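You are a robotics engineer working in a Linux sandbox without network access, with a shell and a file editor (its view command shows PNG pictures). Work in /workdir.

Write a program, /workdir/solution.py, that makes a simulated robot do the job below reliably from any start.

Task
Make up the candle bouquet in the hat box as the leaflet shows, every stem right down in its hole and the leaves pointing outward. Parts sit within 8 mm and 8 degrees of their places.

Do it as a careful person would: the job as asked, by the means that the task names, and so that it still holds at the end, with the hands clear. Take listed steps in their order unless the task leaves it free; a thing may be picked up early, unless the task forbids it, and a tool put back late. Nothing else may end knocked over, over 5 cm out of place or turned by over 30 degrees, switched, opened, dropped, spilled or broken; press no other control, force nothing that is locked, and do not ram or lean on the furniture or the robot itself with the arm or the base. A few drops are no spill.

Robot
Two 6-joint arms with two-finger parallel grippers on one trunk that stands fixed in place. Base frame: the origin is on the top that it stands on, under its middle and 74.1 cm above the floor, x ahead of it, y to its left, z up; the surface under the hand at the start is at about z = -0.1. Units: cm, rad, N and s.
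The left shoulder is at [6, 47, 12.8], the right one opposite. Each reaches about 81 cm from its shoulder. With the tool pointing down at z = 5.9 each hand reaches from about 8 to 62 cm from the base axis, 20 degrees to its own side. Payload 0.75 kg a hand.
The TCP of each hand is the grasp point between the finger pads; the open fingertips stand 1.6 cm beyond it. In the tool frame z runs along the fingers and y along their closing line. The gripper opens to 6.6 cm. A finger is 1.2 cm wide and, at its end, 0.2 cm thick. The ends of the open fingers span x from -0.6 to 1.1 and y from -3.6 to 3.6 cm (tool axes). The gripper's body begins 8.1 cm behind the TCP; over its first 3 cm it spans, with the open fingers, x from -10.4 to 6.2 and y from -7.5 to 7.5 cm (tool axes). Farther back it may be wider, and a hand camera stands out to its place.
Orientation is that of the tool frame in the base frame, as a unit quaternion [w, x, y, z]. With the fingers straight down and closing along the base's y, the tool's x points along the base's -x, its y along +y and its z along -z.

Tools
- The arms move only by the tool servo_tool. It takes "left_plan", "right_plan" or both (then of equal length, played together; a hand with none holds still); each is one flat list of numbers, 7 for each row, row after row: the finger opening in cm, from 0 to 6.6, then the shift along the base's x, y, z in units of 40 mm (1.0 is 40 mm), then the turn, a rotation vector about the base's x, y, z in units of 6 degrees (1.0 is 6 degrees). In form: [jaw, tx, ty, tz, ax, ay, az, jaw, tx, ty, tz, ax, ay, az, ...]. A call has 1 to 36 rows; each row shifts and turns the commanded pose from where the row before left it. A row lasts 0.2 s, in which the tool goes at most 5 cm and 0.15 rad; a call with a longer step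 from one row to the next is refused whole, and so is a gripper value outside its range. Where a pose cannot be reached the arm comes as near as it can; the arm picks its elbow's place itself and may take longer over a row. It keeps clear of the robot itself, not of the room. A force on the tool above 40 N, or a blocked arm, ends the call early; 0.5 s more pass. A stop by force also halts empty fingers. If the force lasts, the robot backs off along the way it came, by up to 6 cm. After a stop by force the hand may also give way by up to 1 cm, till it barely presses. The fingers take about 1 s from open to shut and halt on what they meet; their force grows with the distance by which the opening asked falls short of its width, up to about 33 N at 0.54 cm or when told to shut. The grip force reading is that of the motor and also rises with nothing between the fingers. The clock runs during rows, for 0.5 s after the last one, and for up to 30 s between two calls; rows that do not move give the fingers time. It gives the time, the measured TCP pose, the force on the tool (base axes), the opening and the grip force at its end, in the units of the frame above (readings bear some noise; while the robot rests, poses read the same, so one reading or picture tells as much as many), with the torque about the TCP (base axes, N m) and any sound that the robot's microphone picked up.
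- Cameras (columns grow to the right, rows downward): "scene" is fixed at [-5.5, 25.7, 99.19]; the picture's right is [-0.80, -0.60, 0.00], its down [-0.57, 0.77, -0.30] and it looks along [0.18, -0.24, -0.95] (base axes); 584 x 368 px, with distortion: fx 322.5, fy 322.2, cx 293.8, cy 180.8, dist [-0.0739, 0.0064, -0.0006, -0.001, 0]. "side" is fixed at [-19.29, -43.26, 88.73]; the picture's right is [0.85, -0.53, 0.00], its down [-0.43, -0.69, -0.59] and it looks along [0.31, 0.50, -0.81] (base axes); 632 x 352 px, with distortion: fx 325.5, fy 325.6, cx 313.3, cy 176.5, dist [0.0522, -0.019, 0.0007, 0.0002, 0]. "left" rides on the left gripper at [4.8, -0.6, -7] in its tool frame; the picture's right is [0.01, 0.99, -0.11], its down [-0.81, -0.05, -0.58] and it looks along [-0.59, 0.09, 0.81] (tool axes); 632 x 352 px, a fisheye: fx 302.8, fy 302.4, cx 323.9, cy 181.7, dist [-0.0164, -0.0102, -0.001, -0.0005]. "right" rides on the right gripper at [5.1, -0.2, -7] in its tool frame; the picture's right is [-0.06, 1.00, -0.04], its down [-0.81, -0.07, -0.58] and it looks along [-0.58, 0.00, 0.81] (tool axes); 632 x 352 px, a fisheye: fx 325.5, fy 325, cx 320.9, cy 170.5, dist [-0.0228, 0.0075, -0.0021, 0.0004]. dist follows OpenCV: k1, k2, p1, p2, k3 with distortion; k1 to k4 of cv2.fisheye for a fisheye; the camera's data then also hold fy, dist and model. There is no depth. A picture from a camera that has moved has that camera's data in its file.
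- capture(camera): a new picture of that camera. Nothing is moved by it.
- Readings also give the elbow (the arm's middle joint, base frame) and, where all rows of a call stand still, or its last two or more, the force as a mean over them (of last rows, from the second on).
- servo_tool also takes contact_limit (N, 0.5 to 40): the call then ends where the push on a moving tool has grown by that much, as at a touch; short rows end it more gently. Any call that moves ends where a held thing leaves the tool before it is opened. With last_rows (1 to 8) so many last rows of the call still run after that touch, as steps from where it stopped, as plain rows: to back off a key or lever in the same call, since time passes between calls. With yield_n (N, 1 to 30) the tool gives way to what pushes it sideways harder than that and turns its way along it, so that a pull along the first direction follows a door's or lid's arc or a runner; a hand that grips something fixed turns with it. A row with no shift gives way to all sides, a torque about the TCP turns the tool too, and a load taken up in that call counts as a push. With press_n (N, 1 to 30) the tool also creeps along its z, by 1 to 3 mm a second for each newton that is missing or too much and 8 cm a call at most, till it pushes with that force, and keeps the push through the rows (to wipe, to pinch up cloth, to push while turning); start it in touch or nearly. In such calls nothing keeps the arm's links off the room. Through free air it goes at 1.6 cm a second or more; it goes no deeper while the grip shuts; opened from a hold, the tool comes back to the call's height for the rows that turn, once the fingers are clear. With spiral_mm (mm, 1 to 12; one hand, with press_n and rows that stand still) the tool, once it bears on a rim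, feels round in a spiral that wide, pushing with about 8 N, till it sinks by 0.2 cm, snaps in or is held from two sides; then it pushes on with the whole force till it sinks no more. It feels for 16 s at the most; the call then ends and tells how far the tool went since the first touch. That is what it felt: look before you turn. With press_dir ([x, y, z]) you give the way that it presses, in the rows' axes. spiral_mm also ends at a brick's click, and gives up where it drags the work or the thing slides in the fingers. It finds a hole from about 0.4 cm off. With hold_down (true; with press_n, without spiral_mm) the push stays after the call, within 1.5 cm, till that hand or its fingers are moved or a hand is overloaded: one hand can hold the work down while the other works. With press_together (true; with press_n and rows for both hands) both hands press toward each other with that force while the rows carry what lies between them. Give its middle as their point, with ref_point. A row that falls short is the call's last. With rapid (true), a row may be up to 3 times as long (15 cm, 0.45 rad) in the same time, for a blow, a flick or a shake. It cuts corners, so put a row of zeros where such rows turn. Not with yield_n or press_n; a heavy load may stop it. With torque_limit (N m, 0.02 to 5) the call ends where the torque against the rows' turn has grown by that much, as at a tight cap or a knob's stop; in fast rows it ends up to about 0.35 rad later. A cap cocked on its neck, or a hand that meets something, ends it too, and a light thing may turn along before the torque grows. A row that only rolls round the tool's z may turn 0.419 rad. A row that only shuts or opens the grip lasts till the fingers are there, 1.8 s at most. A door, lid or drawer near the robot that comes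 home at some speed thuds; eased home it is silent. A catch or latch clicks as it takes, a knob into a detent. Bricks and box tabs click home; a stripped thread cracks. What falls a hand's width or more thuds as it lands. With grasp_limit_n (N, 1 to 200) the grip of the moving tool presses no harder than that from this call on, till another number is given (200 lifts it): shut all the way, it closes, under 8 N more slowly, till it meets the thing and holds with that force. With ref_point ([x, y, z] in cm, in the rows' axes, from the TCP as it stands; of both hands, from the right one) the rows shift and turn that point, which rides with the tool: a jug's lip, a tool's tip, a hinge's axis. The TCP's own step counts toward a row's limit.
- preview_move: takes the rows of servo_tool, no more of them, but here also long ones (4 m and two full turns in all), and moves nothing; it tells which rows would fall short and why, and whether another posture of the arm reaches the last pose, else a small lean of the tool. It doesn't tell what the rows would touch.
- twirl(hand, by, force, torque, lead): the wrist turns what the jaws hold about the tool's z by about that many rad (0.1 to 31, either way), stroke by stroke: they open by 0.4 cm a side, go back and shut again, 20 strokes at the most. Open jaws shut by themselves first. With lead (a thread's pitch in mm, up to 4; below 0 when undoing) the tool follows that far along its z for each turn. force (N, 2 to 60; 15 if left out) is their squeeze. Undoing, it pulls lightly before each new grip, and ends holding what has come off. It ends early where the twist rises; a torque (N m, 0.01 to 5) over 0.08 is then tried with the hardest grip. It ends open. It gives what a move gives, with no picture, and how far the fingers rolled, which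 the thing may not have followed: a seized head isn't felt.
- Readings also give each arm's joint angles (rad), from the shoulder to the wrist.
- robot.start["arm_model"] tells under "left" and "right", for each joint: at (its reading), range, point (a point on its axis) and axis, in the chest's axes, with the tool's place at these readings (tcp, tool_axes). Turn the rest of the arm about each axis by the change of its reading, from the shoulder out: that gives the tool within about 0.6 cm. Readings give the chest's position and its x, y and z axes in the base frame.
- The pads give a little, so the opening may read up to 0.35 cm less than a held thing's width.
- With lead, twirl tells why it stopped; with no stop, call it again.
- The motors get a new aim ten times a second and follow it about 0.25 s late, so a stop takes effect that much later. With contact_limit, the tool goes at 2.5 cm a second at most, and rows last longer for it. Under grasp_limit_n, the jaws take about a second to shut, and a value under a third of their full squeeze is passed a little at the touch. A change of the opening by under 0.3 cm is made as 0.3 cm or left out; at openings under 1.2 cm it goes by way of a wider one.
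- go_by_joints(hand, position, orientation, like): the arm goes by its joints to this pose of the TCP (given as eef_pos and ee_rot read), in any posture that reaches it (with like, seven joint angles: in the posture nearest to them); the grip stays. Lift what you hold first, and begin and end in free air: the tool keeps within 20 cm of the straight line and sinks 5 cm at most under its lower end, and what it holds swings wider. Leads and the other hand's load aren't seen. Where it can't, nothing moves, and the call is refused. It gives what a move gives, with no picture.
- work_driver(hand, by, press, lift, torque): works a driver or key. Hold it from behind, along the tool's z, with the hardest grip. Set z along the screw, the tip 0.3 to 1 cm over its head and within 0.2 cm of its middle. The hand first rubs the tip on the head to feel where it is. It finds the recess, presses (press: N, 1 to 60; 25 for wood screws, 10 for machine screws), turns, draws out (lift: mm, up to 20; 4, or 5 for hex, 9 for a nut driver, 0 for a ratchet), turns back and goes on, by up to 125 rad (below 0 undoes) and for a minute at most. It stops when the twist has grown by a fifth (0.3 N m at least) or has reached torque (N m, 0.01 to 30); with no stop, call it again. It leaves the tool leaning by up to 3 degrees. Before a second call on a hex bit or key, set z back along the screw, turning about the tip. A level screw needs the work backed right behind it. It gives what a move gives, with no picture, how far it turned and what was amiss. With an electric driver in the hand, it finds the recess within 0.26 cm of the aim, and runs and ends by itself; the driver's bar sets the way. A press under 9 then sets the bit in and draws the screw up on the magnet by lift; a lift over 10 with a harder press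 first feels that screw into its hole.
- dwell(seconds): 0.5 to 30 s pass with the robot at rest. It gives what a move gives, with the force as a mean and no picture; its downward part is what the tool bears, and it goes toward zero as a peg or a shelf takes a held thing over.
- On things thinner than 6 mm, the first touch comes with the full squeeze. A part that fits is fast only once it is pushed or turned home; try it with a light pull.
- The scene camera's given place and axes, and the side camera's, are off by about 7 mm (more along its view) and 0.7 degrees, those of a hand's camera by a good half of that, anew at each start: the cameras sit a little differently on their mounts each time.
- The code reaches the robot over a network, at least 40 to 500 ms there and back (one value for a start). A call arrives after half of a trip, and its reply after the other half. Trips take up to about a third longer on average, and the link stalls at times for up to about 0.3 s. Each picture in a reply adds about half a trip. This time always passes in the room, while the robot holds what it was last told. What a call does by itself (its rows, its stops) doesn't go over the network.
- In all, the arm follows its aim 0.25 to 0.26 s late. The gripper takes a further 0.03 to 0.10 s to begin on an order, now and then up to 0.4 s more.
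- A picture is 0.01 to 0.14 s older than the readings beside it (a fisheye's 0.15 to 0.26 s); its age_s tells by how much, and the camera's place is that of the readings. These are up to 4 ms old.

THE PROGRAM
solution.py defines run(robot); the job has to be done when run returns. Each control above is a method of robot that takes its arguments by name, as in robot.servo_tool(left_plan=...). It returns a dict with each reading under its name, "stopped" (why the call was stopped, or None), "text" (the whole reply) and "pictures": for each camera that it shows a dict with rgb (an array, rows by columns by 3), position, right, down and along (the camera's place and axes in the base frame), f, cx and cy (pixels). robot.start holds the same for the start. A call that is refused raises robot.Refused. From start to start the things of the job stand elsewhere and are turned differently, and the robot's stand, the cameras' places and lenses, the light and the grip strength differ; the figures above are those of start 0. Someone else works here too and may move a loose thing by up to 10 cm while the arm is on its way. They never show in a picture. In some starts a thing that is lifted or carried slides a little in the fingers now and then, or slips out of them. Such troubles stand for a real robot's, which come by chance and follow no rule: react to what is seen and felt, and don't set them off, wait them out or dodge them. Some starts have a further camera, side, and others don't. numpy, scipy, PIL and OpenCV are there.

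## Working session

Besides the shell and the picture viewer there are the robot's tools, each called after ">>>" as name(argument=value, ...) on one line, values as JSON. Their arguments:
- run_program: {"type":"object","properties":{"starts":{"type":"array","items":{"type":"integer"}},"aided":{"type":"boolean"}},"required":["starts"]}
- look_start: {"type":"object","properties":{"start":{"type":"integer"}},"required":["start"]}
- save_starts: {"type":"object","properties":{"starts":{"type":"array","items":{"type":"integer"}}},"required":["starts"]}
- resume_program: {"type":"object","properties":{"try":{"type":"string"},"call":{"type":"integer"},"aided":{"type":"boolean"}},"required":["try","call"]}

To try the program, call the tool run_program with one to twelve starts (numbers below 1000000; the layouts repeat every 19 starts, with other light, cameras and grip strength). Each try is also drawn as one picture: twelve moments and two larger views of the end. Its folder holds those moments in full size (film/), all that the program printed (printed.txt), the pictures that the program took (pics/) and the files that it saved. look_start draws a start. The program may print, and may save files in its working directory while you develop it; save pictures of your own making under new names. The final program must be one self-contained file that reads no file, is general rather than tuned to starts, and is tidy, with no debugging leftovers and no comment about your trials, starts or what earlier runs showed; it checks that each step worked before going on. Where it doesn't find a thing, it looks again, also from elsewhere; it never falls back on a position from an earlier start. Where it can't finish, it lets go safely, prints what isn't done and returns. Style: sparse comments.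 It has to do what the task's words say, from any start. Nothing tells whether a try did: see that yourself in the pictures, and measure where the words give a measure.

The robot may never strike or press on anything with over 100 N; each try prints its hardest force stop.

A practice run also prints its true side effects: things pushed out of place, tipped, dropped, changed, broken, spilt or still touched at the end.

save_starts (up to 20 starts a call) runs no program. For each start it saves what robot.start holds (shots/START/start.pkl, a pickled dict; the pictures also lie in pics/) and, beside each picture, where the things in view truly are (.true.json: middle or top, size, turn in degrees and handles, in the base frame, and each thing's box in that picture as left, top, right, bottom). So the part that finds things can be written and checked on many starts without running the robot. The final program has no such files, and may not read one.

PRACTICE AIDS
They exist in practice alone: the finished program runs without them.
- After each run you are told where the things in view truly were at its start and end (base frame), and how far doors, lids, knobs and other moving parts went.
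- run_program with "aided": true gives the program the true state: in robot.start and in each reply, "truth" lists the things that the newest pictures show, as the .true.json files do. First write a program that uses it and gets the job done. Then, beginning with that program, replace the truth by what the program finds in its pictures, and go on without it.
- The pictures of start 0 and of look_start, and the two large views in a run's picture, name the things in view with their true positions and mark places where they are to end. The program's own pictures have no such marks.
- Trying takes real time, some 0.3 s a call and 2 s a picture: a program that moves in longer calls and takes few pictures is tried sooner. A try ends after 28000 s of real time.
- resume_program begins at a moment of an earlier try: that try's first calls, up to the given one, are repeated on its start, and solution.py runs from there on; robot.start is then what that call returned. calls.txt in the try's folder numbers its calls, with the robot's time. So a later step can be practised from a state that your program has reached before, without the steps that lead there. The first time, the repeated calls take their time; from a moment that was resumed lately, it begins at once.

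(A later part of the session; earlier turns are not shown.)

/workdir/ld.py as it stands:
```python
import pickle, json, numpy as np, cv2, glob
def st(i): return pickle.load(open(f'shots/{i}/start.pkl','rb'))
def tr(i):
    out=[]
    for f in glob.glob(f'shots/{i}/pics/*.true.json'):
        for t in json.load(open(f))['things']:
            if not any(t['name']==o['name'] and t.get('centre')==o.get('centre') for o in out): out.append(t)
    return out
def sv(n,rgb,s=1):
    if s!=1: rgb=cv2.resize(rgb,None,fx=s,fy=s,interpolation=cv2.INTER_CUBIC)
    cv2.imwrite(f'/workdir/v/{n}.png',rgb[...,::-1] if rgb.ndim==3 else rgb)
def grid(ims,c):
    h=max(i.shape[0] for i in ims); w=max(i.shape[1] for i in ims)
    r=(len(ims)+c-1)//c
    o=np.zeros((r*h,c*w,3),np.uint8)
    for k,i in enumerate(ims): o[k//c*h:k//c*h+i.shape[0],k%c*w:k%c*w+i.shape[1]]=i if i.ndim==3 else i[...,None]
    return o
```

View /workdir/v/s1.png

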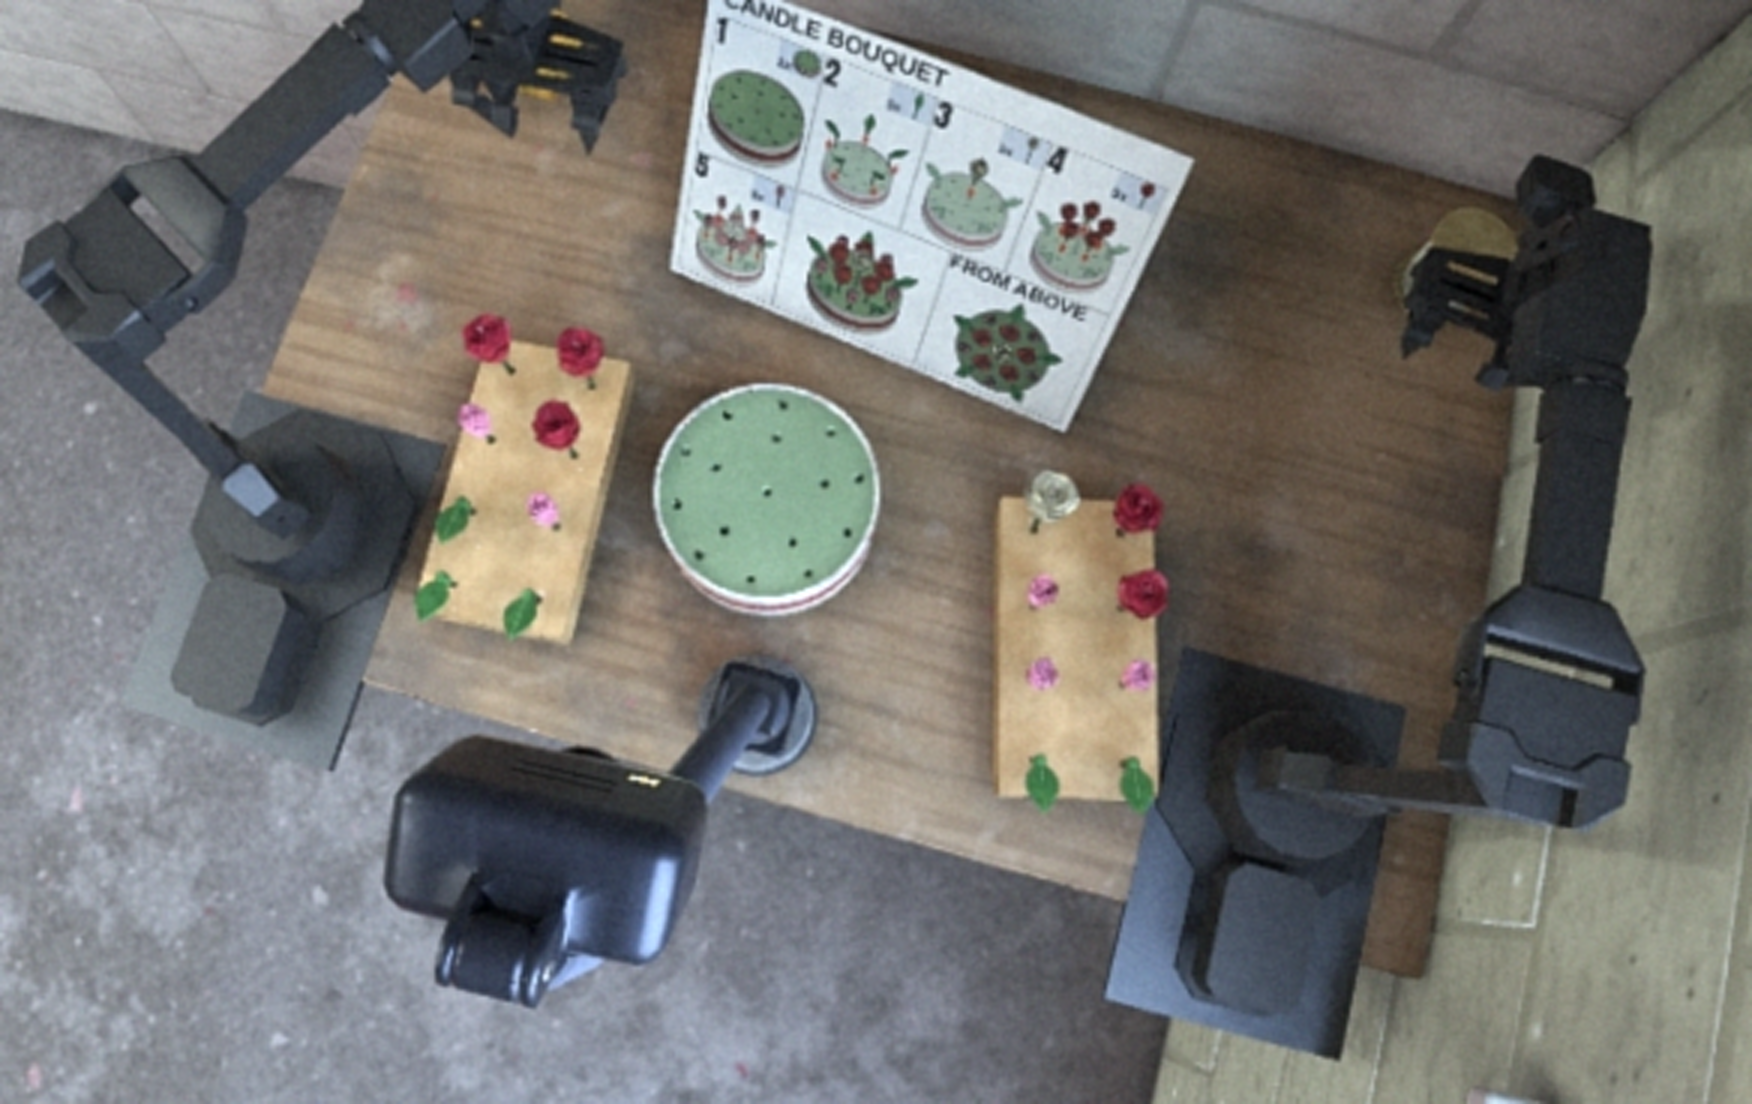

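View /workdir/v/g0.png

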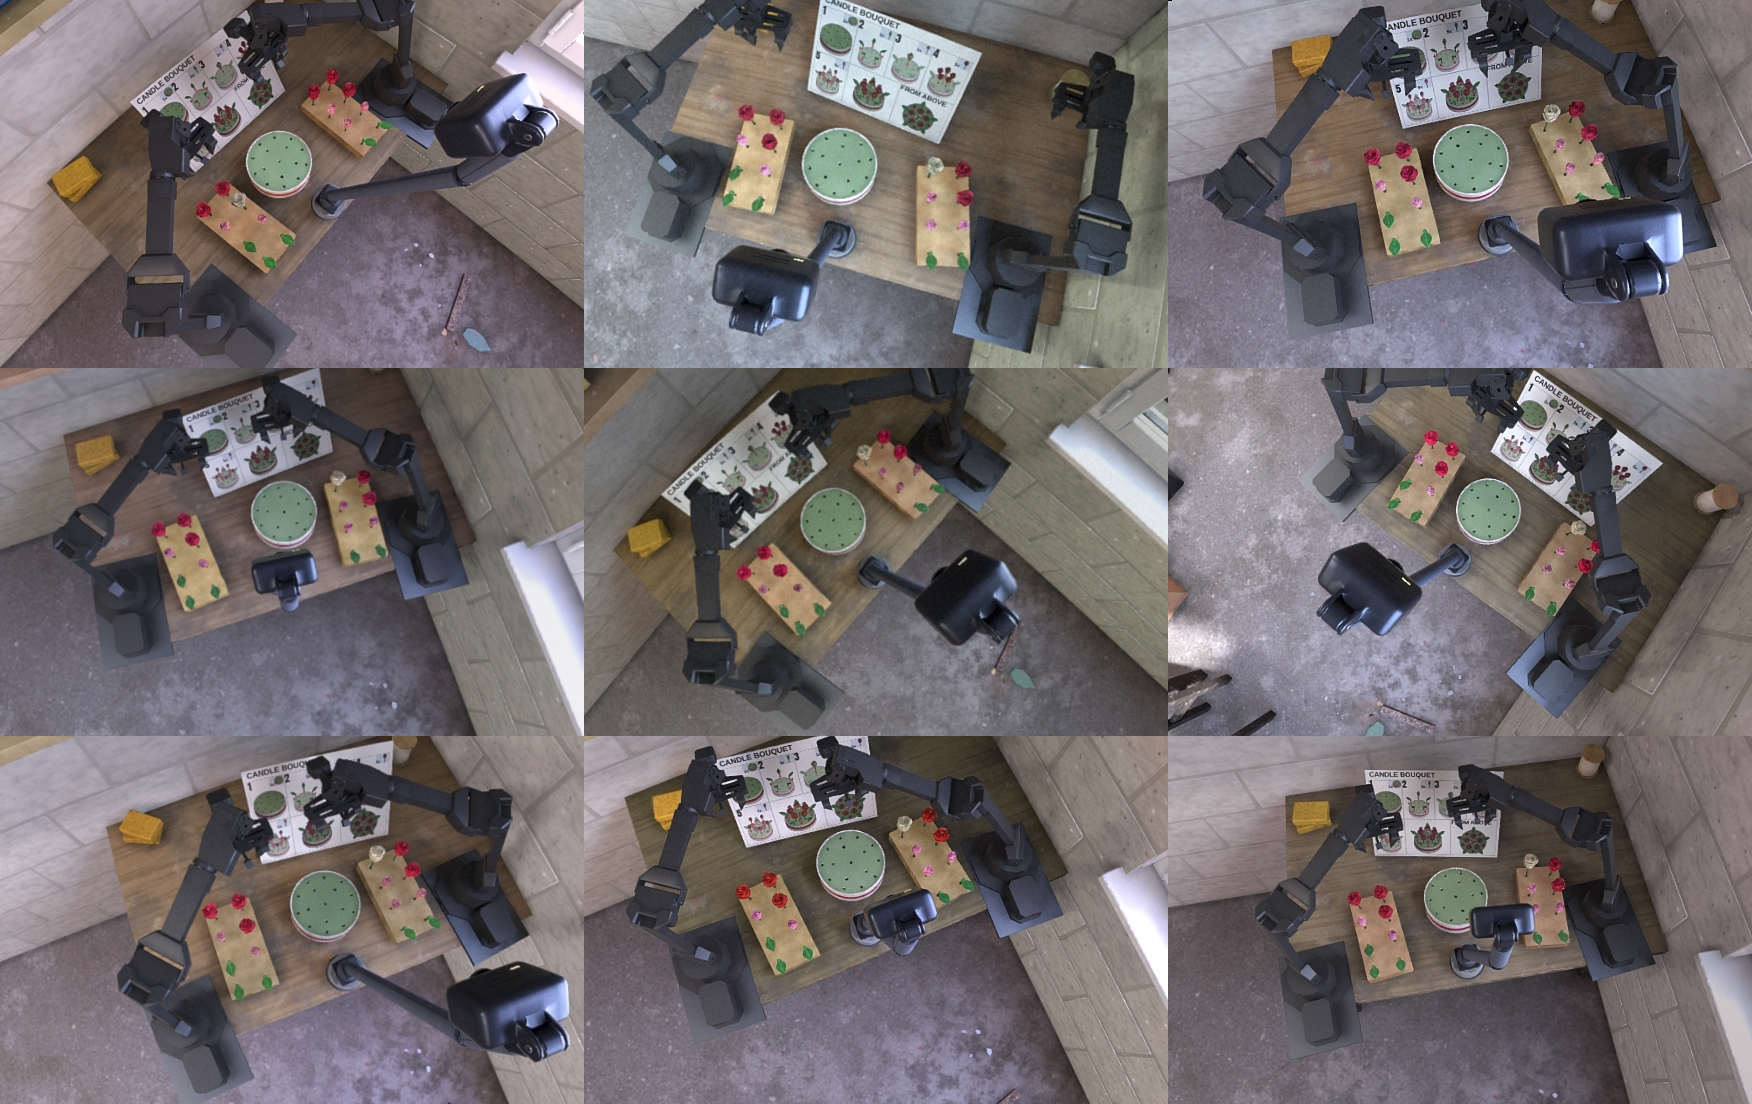

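View /workdir/v/g1.png

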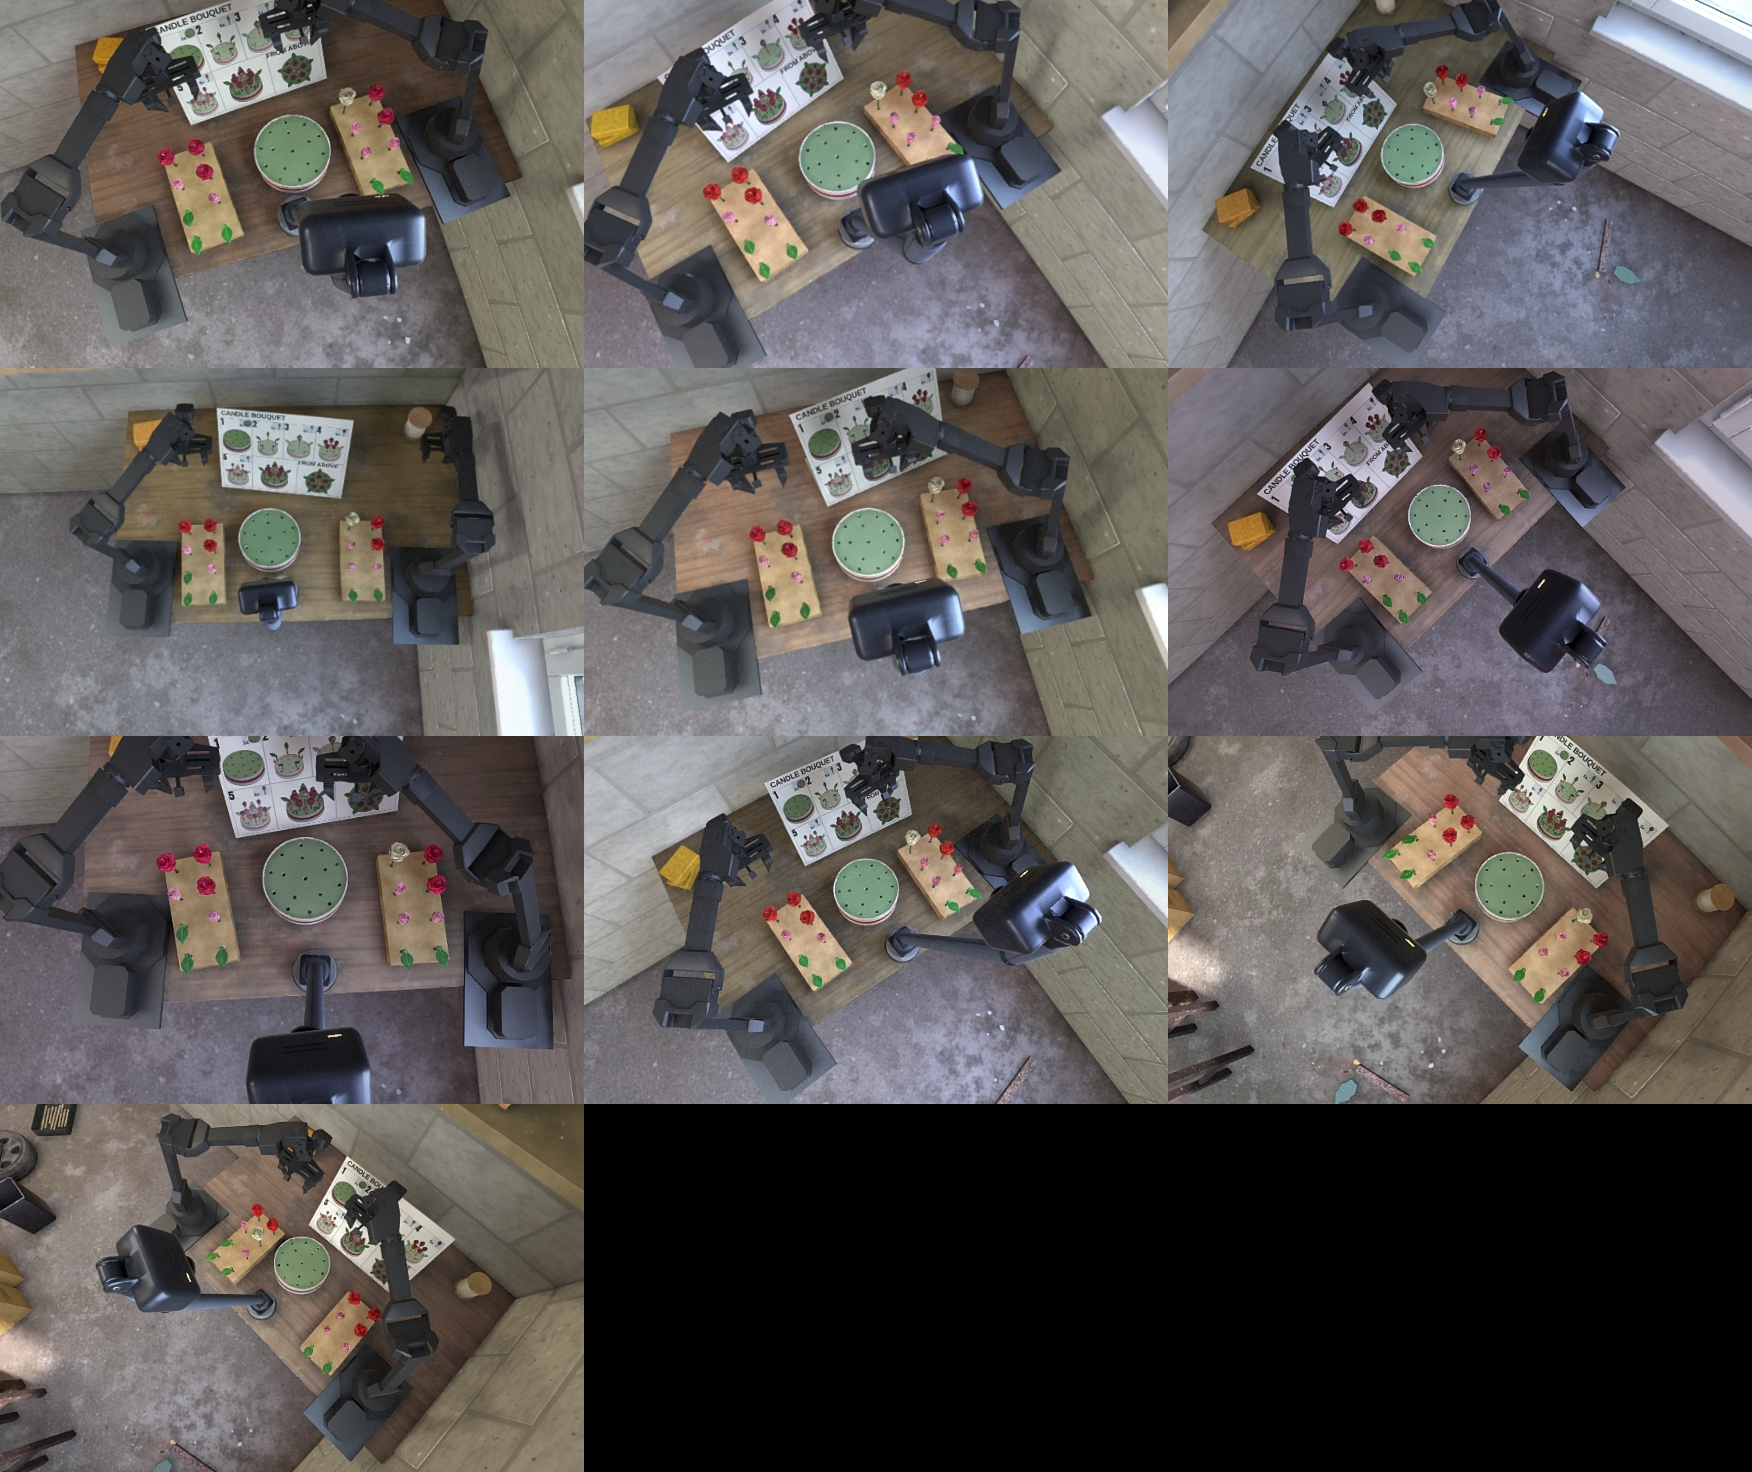

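```bash
cd /workdir; python3 -c "
from ld import *
sv('h0',grid([st(i)['pictures'][c]['rgb'][::-1,::-1] for i,c in [(0,'right'),(2,'right'),(7,'right'),(13,'right'),(4,'left'),(15,'right')]],2),1.5)
"
```

```text
(no output)
```

View /workdir/v/h0.png

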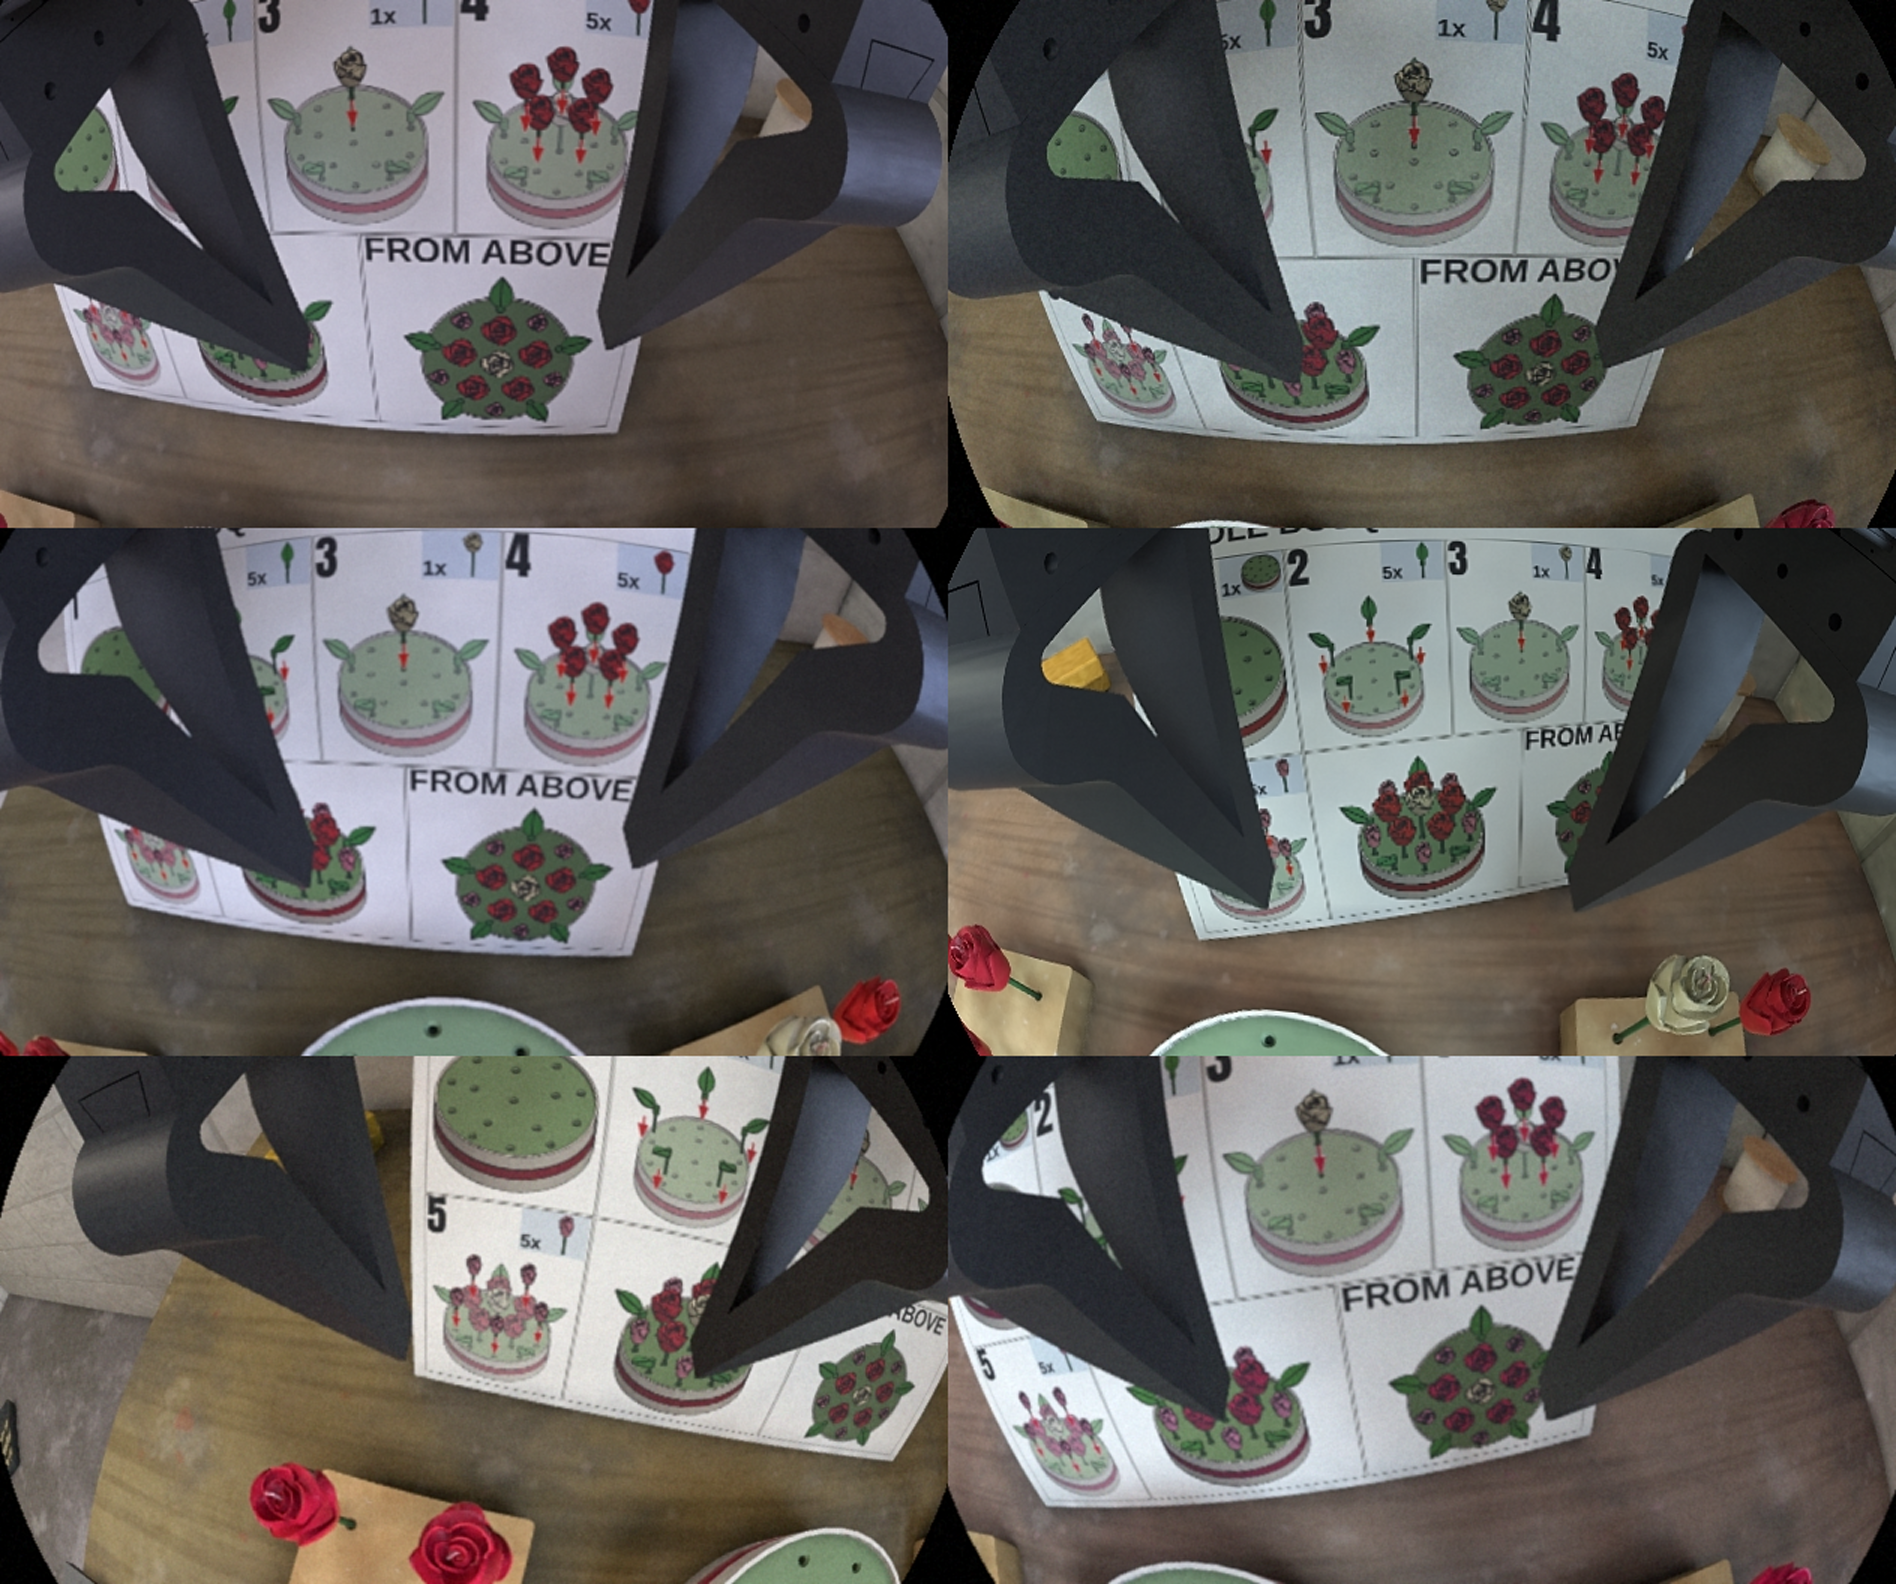

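```bash
cd /workdir; cat > solution.py <<'E'
import numpy as np, pickle, time
from scipy.spatial.transform import Rotation as Rot
LOG=[]
DOWN=np.diag([-1.,1,-1])
def Rz(a): return Rot.from_euler('z',a,degrees=True).as_matrix()
def run(robot):
    S={'r':robot.start}
    print([m for m in dir(robot) if not m.startswith('_')])
    print(robot.start.get('truth'))
    def pose(h):
        r=S['r']; q=r[h+'_ee_rot']
        return np.array(r[h+'_eef_pos']),Rot.from_quat([*q[1:],q[0]]).as_matrix()
    def move(h,p,R,jaw=6.6,step=3):
        p0,R0=pose(h); d=np.array(p)-p0; w=Rot.from_matrix(R@R0.T).as_rotvec()
        n=int(max(1,np.ceil(np.linalg.norm(d)/step),np.ceil(np.linalg.norm(w)/.14)))
        row=[jaw,*(d/n/4),*(np.degrees(w)/n/6)]
        t=time.time()
        r=robot.servo_tool(**{h+'_plan':[float(v) for v in row]*n}); S['r']=r
        p1,R1=pose(h)
        print(h,'move',p,'err',(p1-p).round(2),np.degrees(Rot.from_matrix(R1@R.T).as_rotvec()).round(2),r['stopped'],list(r['pictures']),r['time'],round(time.time()-t,1),r[h+'_contact_force'],r[h+'_joint angles'])
        LOG.append(('move',r))
        return r
    def cap(c):
        t=time.time(); r=robot.capture(camera=c); LOG.append((c,r)); print('cap',c,round(time.time()-t,1)); return r
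    r=move('left',[25,22,24],DOWN); print(r['text'])
    r=cap('left'); print(r['text']); print(r.keys())
    for k in range(3):
        r=robot.servo_tool(left_plan=[6.6,0,0,0,0,0,0]); S['r']=r; print('zero',r['left_eef_pos'],r['left_ee_rot'])
    for k in range(6):
        r=robot.servo_tool(left_plan=[6.6,0.025,0,0,0,0,0]); S['r']=r; print('+1mm',r['left_eef_pos'],r['left_ee_rot'])
    for k in range(6):
        r=robot.servo_tool(left_plan=[6.6,-0.025,0,0,0,0,0]); S['r']=r; print('-1mm',r['left_eef_pos'],r['left_ee_rot'])
    move('left',[14,22,24],DOWN); cap('left')
    move('left',[2,22,24],DOWN); cap('left')
    move('left',[3,25,16],DOWN); cap('left')
    move('left',[3,25,24],DOWN)
    move('right',[25,-5,24],DOWN); cap('right')
    move('right',[14,0,20],DOWN); cap('right')
    move('right',[14,0,13],DOWN); cap('right')
    move('right',[19,-7,18],Rz(80)@DOWN); cap('right')
    move('right',[19,-2,11],Rz(80)@DOWN); cap('right')
    move('right',[25,-2,20],Rz(160)@DOWN); cap('right')
    move('right',[25,-10,24],Rz(0)@DOWN)
    move('right',[25,-30,26],Rz(0)@DOWN)
    move('left',[18,20,26],Rz(0)@DOWN)
    move('left',[18,9,18],Rz(80)@DOWN); cap('left')
    move('left',[18,7,12],Rz(80)@DOWN); cap('left')
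    move('left',[12,9,12],Rz(80)@DOWN); cap('left')
    move('left',[18,7,20],Rz(80)@DOWN,jaw=3)
    move('left',[18,7,20],Rz(80)@DOWN,jaw=3); cap('left')
    move('left',[18,7,20],Rz(80)@DOWN,jaw=0); cap('left')
    cap('scene'); cap('side')
    pickle.dump(LOG,open('log.pkl','wb'))
E
```

```text
(no output)
```

>>> run_program(starts=[0], aided=true)

```text
start 0: the program ran to its end; ended at 48 s after 52 calls; force stops 0; side effects: none; picture: runs/003_start0/film.png
truly, at the start (base frame, cm): hat box middle [19.3, 0.1, 3.3], turned -95.0 degrees; wax leaf middle [2.5, 25.4, 5.0], turned -180.0 degrees; wax leaf middle [2.5, 17.4, 5.0], turned -180.0 degrees; wax leaf middle [9.5, 25.5, 5.0], turned -180.0 degrees; wax leaf middle [0.7, -21.7, 5.0], turned 175.0 degrees; wax leaf middle [0.0, -29.7, 5.0], turned 175.0 degrees; stem rosebud middle [11.6, 17.4, 5.9], turned 60.0 degrees; stem rosebud middle [18.6, 25.4, 6.0], turned 101.0 degrees; stem rosebud middle [9.7, -22.4, 6.0], turned -169.0 degrees; stem rosebud middle [8.9, -30.4, 5.9], turned -143.0 degrees; stem rosebud middle [16.7, -23.2, 6.0], turned -63.0 degrees; stem rose middle [23.9, -23.7, 7.0], turned 86.0 degrees; stem rose middle [25.6, 25.7, 7.1], turned 143.0 degrees; stem rose middle [25.5, 17.6, 7.1], turned -164.0 degrees; stem rose middle [15.9, -31.1, 7.0], turned -111.0 degrees; stem rose middle [22.9, -31.9, 7.0], turned -58.0 degrees
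truly, at the end (base frame, cm): hat box middle [19.3, 0.1, 3.3], turned -95.0 degrees; wax leaf middle [2.5, 25.4, 5.0], turned -180.0 degrees; wax leaf middle [2.5, 17.4, 5.0], turned -180.0 degrees; wax leaf middle [9.5, 25.5, 5.0], turned -180.0 degrees; wax leaf middle [0.7, -21.7, 5.0], turned 175.0 degrees; wax leaf middle [0.0, -29.7, 5.0], turned 175.0 degrees; stem rosebud middle [11.6, 17.4, 5.9], turned 60.0 degrees; stem rosebud middle [18.6, 25.4, 6.0], turned 101.0 degrees; stem rosebud middle [9.7, -22.4, 6.0], turned -169.0 degrees; stem rosebud middle [8.9, -30.4, 5.9], turned -143.0 degrees; stem rosebud middle [16.7, -23.2, 6.0], turned -63.0 degrees; stem rose middle [23.9, -23.7, 7.0], turned 86.0 degrees; stem rose middle [25.6, 25.7, 7.1], turned 143.0 degrees; stem rose middle [25.5, 17.6, 7.1], turned -164.0 degrees; stem rose middle [15.9, -31.1, 7.0], turned -111.0 degrees; stem rose middle [22.9, -31.9, 7.0], turned -58.0 degrees
.11 0.23] None [] 18.6 0.8 [-0.3, 0.3, -2.9] [1.7, -0.449, 0.0, 1.988, 0.003, 1.613, 1.703]
right move [25, -5, 24] err [ 0.02 -0.22  0.21] [ 0.11 -0.46  0.11] None [] 20.0 0.8 [-2.6, -7.1, -4.8] [1.147, 0.367, 0.0, 1.019, -0.005, 1.751, 1.143]
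cap right 0.8
right move [14, 0, 20] err [0.09 0.03 0.47] [ 0.34 -0.34 -0.11] None [] 21.7 1.0 [0.2, 0.4, 1.8] [1.401, 0.421, 0.0, 1.061, -0.003, 1.653, 1.403]
cap right 1.1
right move [14, 0, 13] err [-0.03  0.04  0.17] [ 0.23 -0.11 -0.11] None [] 23.0 0.7 [0.8, 0.6, 2.4] [1.403, 0.431, 0.0, 1.286, 0.0, 1.419, 1.403]
cap right 0.8
right move [19, -7, 18] err [-0.07  0.37 -1.58] [-1.72  0.8  -0.14] None [] 25.7 1.5 [1.7, 6.7, 0.5] [1.258, 0.253, 0.0, 1.449, 0.005, 1.471, -0.138]
cap right 0.8
right move [19, -2, 11] err [-0.09 -0.78  0.98] [ 0.4  -0.12  0.18] None [] 27.0 0.7 [-2.5, -6.4, -1.1] [1.288, 0.379, 0.0, 1.412, 0.0, 1.346, -0.113]
cap right 1.0
right move [25, -2, 20] err [-0.06  0.4  -0.11] [-0.31  1.57 -0.17] None [] 29.8 1.6 [-1.2, -4.2, 0.1] [1.166, 0.504, 0.0, 0.944, 0.023, 1.707, -1.621]
cap right 1.0
right move [25, -10, 24] err [ 0.2   0.67 -0.92] [-2.75  1.03  0.69] None [] 34.5 2.5 [2.2, 5.1, 1.1] [1.101, 0.26, 0.0, 1.218, -0.005, 1.716, 1.089]
right move [25, -30, 26] err [ 0.16 -0.07  1.21] [ 0.69 -0.34 -0.46] None [] 36.5 1.3 [2.8, 2.4, 2.8] [0.719, -0.34, 0.0, 1.773, 0.007, 1.695, 0.726]
left move [18, 20, 26] err [-0.27  0.19  0.44] [-0.92  0.23  0.  ] None [] 38.3 1.0 [-1.9, 4.6, -4.8] [1.152, -0.223, 0.0, 1.693, 0.009, 1.66, 1.154]
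left move [18, 9, 18] err [ 0.18  0.24 -0.09] [ 1.34 -0.52 -0.3 ] None [] 40.9 1.4 [-2.0, 5.6, -1.8] [1.267, 0.147, 0.0, 1.548, -0.014, 1.464, 2.658]
cap left 1.0
left move [18, 7, 12] err [ 0.25 -0.44  0.54] [-0.84 -0.25  0.18] None [] 42.2 0.7 [0.4, -1.3, 1.9] [1.276, 0.243, 0.0, 1.597, 0.0, 1.285, 2.676]
cap left 0.8
left move [12, 9, 12] err [ 0.03 -0.09 -1.24] [1.25 0.3  0.34] None [] 43.5 0.7 [0.9, -6.0, -0.2] [1.414, 0.171, 0.0, 1.763, 0.002, 1.23, 2.815]
cap left 0.7
left move [18, 7, 20] err [-0.41  0.19  0.64] [-0.82 -0.09  0.02] None [] 45.0 0.8 [-2.2, 6.0, -2.1] [1.286, 0.178, 0.0, 1.414, 0.002, 1.534, 2.683]
left move [18, 7, 20] err [0.01 0.1  0.1 ] [ 0.01  0.16 -0.23] None [] 45.8 0.5 [-1.8, 4.8, -2.1] [1.278, 0.197, 0.0, 1.407, 0.002, 1.538, 2.67]
cap left 0.8
left move [18, 7, 20] err [ 0.12  0.03 -0.02] [ 0.01  0.16 -0.14] None [] 47.2 0.8 [-2.7, 5.9, -2.9] [1.276, 0.201, 0.0, 1.405, 0.002, 1.536, 2.669]
cap left 0.8
cap scene 0.4
cap side 0.4
```

```bash
cd /workdir; ls runs/003_start0 runs/003_start0/pics | head -30; cut -c1-600 runs/003_start0/printed.txt | head -70; head -5 runs/003_start0/calls.txt; python3 -c "
from ld import *
L=pickle.load(open('runs/003_start0/log.pkl','rb'))
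ims=[r['pictures'][c]['rgb'] for c,r in L if c!='move']
sv('a',grid(ims,3))
"
```

```text
runs/003_start0:
calls.txt
film
film.png
log.pkl
pics
printed.txt
solution.py

runs/003_start0/pics:
000_left.json
000_left.png
000_right.json
000_right.png
000_scene.json
000_scene.png
000_side.json
000_side.png
002_left.json
002_left.png
021_left.json
021_left.png
024_left.json
024_left.png
026_left.json
026_left.png
029_right.json
029_right.png
032_right.json
032_right.png
['Refused', 'start']
[{'name': 'hat box', 'centre': [19.3, 0.1, 3.3], 'size': [20.1, 20.1, 6.8], 'yaw': -95.0, 'tilt': 0, 'foot_top_z': [-0.1, 6.7]}, {'name': 'wax leaf', 'centre': [2.5, 25.4, 5.0], 'size': [5.1, 2.9, 9.1], 'yaw': -180.0, 'tilt': 2, 'foot_top_z': [0.4, 9.6]}, {'name': 'wax leaf', 'centre': [2.5, 17.4, 5.0], 'size': [5.1, 2.9, 9.1], 'yaw': -180.0, 'tilt': 2, 'foot_top_z': [0.4, 9.6]}, {'name': 'wax leaf', 'centre': [9.5, 25.5, 5.0], 'size': [5.1, 2.9, 9.1], 'yaw': -180.0, 'tilt': 2, 'foot_top_z': [0.4, 9.6]}, {'name': 'wax leaf', 'centre': [0.7, -21.7, 5.0], 'size': [5.1, 2.9, 9.1], 'yaw': 175.0, '
left move [25, 22, 24] err [ 0.32 -0.21 -0.22] [0.57 0.46 0.  ] None [] 1.2 0.7 [2.8, -4.3, 2.2] [0.916, -0.131, 0.0, 1.686, 0.0, 1.599, 0.916]
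time: 1.2
left_eef_pos: [25.32, 21.79, 23.78]
left_ee_rot: [-0.004, 0.0, 1.0, 0.005]
left_contact_force: [2.8, -4.3, 2.2]
left_moment: [0.11, 0.07, 0.0]
left_grip_width: 6.6
left_gripper_force: 0.1
left_joint angles: [0.916, -0.131, 0.0, 1.686, 0.0, 1.599, 0.916]
left_elbow: [7.2, 45.41, 43.29]
right_eef_pos: [32.94, -12.98, 23.97]
right_ee_rot: [-0.006, 0.0, 1.0, -0.006]
right_contact_force: [-1.5, -1.3, -2.1]
right_moment: [0.06, -0.09, -0.02]
right_grip_width: 6.6
right_gripper_force: 0.1
right_joint angles: [0.901, 0.279, 0.0, 1.159, 0.002, 1.719, 0.899]
right_elbow: [14.68, -35.99, 39.99]
left joints allow a turn about the tool's z of: [3.84, -2.094]
chest position: [-0.0, -0.0, 12.79]
chest axes: [[1.0, 0.0, 0.0], [0.0, 1.0, 0.0], [0.0, 0.0, 1.0]]
cap left 2.1
taken
dict_keys(['stopped', 'text', 'taken', 'truth', 'pictures'])
zero [25.22, 21.87, 23.75] [-0.004, 0.0, 1.0, 0.005]
zero [25.22, 21.87, 23.75] [-0.004, 0.0, 1.0, 0.005]
zero [25.22, 21.87, 23.75] [-0.004, 0.0, 1.0, 0.005]
+1mm [25.21, 21.87, 23.75] [-0.004, 0.0, 1.0, 0.005]
+1mm [25.21, 21.86, 23.76] [-0.004, 0.0, 1.0, 0.005]
+1mm [25.25, 21.89, 23.76] [-0.004, -0.001, 1.0, 0.005]
+1mm [25.32, 21.95, 23.75] [-0.004, -0.001, 1.0, 0.005]
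+1mm [25.47, 22.05, 23.76] [-0.004, -0.001, 1.0, 0.005]
+1mm [25.51, 22.08, 23.76] [-0.004, 0.0, 1.0, 0.005]
-1mm [25.51, 22.09, 23.76] [-0.004, 0.0, 1.0, 0.005]
-1mm [25.51, 22.09, 23.76] [-0.004, 0.0, 1.0, 0.005]
-1mm [25.46, 22.05, 23.76] [-0.004, 0.001, 1.0, 0.005]
-1mm [25.4, 21.98, 23.76] [-0.004, 0.001, 1.0, 0.005]
-1mm [25.33, 21.94, 23.76] [-0.003, 0.0, 1.0, 0.005]
-1mm [25.3, 21.89, 23.75] [-0.003, 0.0, 1.0, 0.005]
left move [14, 22, 24] err [-0.03 -0.08  0.4 ] [-0.34 -0.69  0.  ] None [] 14.5 0.8 [1.8, -4.8, 1.6] [1.271, -0.321, 0.0, 1.852, -0.009, 1.604, 1.271]
cap left 0.9
left move [2, 22, 24] err [-0.07  0.34  0.19] [-0.23 -0.69  0.23] None [] 16.0 0.9 [-0.2, -0.3, 1.1] [1.745, -0.36, 0.0, 1.89, -0.012, 1.609, 1.747]
cap left 1.1
left move [3, 25, 16] err [-0.23 -0.09  0.02] [ 0.34  0.11 -0.46] None [] 17.3 0.8 [-0.7, -4.6, 2.0] [1.712, -0.421, 0.0, 2.213, 0.003, 1.354, 1.703]
cap left 0.8
left move [3, 25, 24] err [ 0.05  0.07 -0.67] [0.69 0.11 0.23] None [] 18.6 0.8 [-0.3, 0.3, -2.9] [1.7, -0.449, 0.0, 1.988, 0.003, 1.613, 1.703]
right move [25, -5, 24] err [ 0.02 -0.22  0.21] [ 0.11 -0.46  0.11] None [] 20.0 0.8 [-2.6, -7.1, -4.8] [1.147, 0.367, 0.0, 1.019, -0.005, 1.751, 1.143]
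cap right 0.8
right move [14, 0, 20] err [0.09 0.03 0.47] [ 0.34 -0.34 -0.11] None [] 21.7 1.0 [0.2, 0.4, 1.8] [1.401, 0.421, 0.0, 1.061, -0.003, 1.653, 1.403]
cap right 1.1
right move [14, 0, 13] err [-0.03  0.04  0.17] [ 0.23 -0.11 -0.11] None [] 23.0 0.7 [0.8, 0.6, 2.4] [1.403, 0.431, 0.0, 1.286, 0.0, 1.419, 1.403]
cap right 0.8
right move [19, -7, 18] err [-0.07  0.37 -1.58] [-1.72  0.8  -0.14] None [] 25.7 1.5 [1.7, 6.7, 0.5] [1.258, 0.253, 0.0, 1.449, 0.005, 1.471, -0.138]
cap right 0.8
right move [19, -2, 11] err [-0.09 -0.78  0.98] [ 0.4  -0.12  0.18] None [] 27.0 0.7 [-2.5, -6.4, -1.1] [1.288, 0.379, 0.0, 1.412, 0.0, 1.346, -0.113]
cap right 1.0
right move [25, -2, 20] err [-0.06  0.4  -0.11] [-0.31  1.57 -0.17] None [] 29.8 1.6 [-1.2, -4.2, 0.1] [1.166, 0.504, 0.0, 0.944, 0.023, 1.707, -1.621]
cap right 1.0
right move [25, -10, 24] err [ 0.2   0.67 -0.92] [-2.75  1.03  0.69] None [] 34.5 2.5 [2.2, 5.1, 1.1] [1.101, 0.26, 0.0, 1.218, -0.005, 1.716, 1.089]
right move [25, -30, 26] err [ 0.16 -0.07  1.21] [ 0.69 -0.34 -0.46] None [] 36.5 1.3 [2.8, 2.4, 2.8] [0.719, -0.34, 0.0, 1.773, 0.007, 1.695, 0.726]
left move [18, 20, 26] err [-0.27  0.19  0.44] [-0.92  0.23  0.  ] None [] 38.3 1.0 [-1.9, 4.6, -4.8] [1.152, -0.223, 0.0, 1.693, 0.009, 1.66, 1.154]
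left move [18, 9, 18] err [ 0.18  0.24 -0.09] [ 1.34 -0.52 -0.3 ] None [] 40.9 1.4 [-2.0, 5.6, -1.8] [1.267, 0.147, 0.0, 1.548, -0.014, 1.464, 2.658]
cap left 1.0
left move [18, 7, 12] err [ 0.25 -0.44  0.54] [-0.84 -0.25  0.18] None [] 42.2 0.7 [0.4, -1.3, 1.9] [1.276, 0.243, 0.0, 1.597, 0.0, 1.285, 2.676]
cap left 0.8
left move [12, 9, 12] err [ 0.03 -0.09 -1.24] [1.25 0.3  0.34] None [] 43.5 0.7 [0.9, -6.0, -0.2] [1.414, 0.171, 0.0, 1.763, 0.002, 1.23, 2.815]
cap left 0.7
left move [18, 7, 20] err [-0.41  0.19  0.64] [-0.82 -0.09  0.02] None [] 45.0 0.8 [-2.2, 6.0, -2.1] [1.286, 0.178, 0.0, 1.414, 0.002, 1.534, 2.683]
1 1.2 s servo_tool
2 1.3 s capture
3 2.1 s servo_tool
4 2.9 s servo_tool
5 3.7 s servo_tool
```

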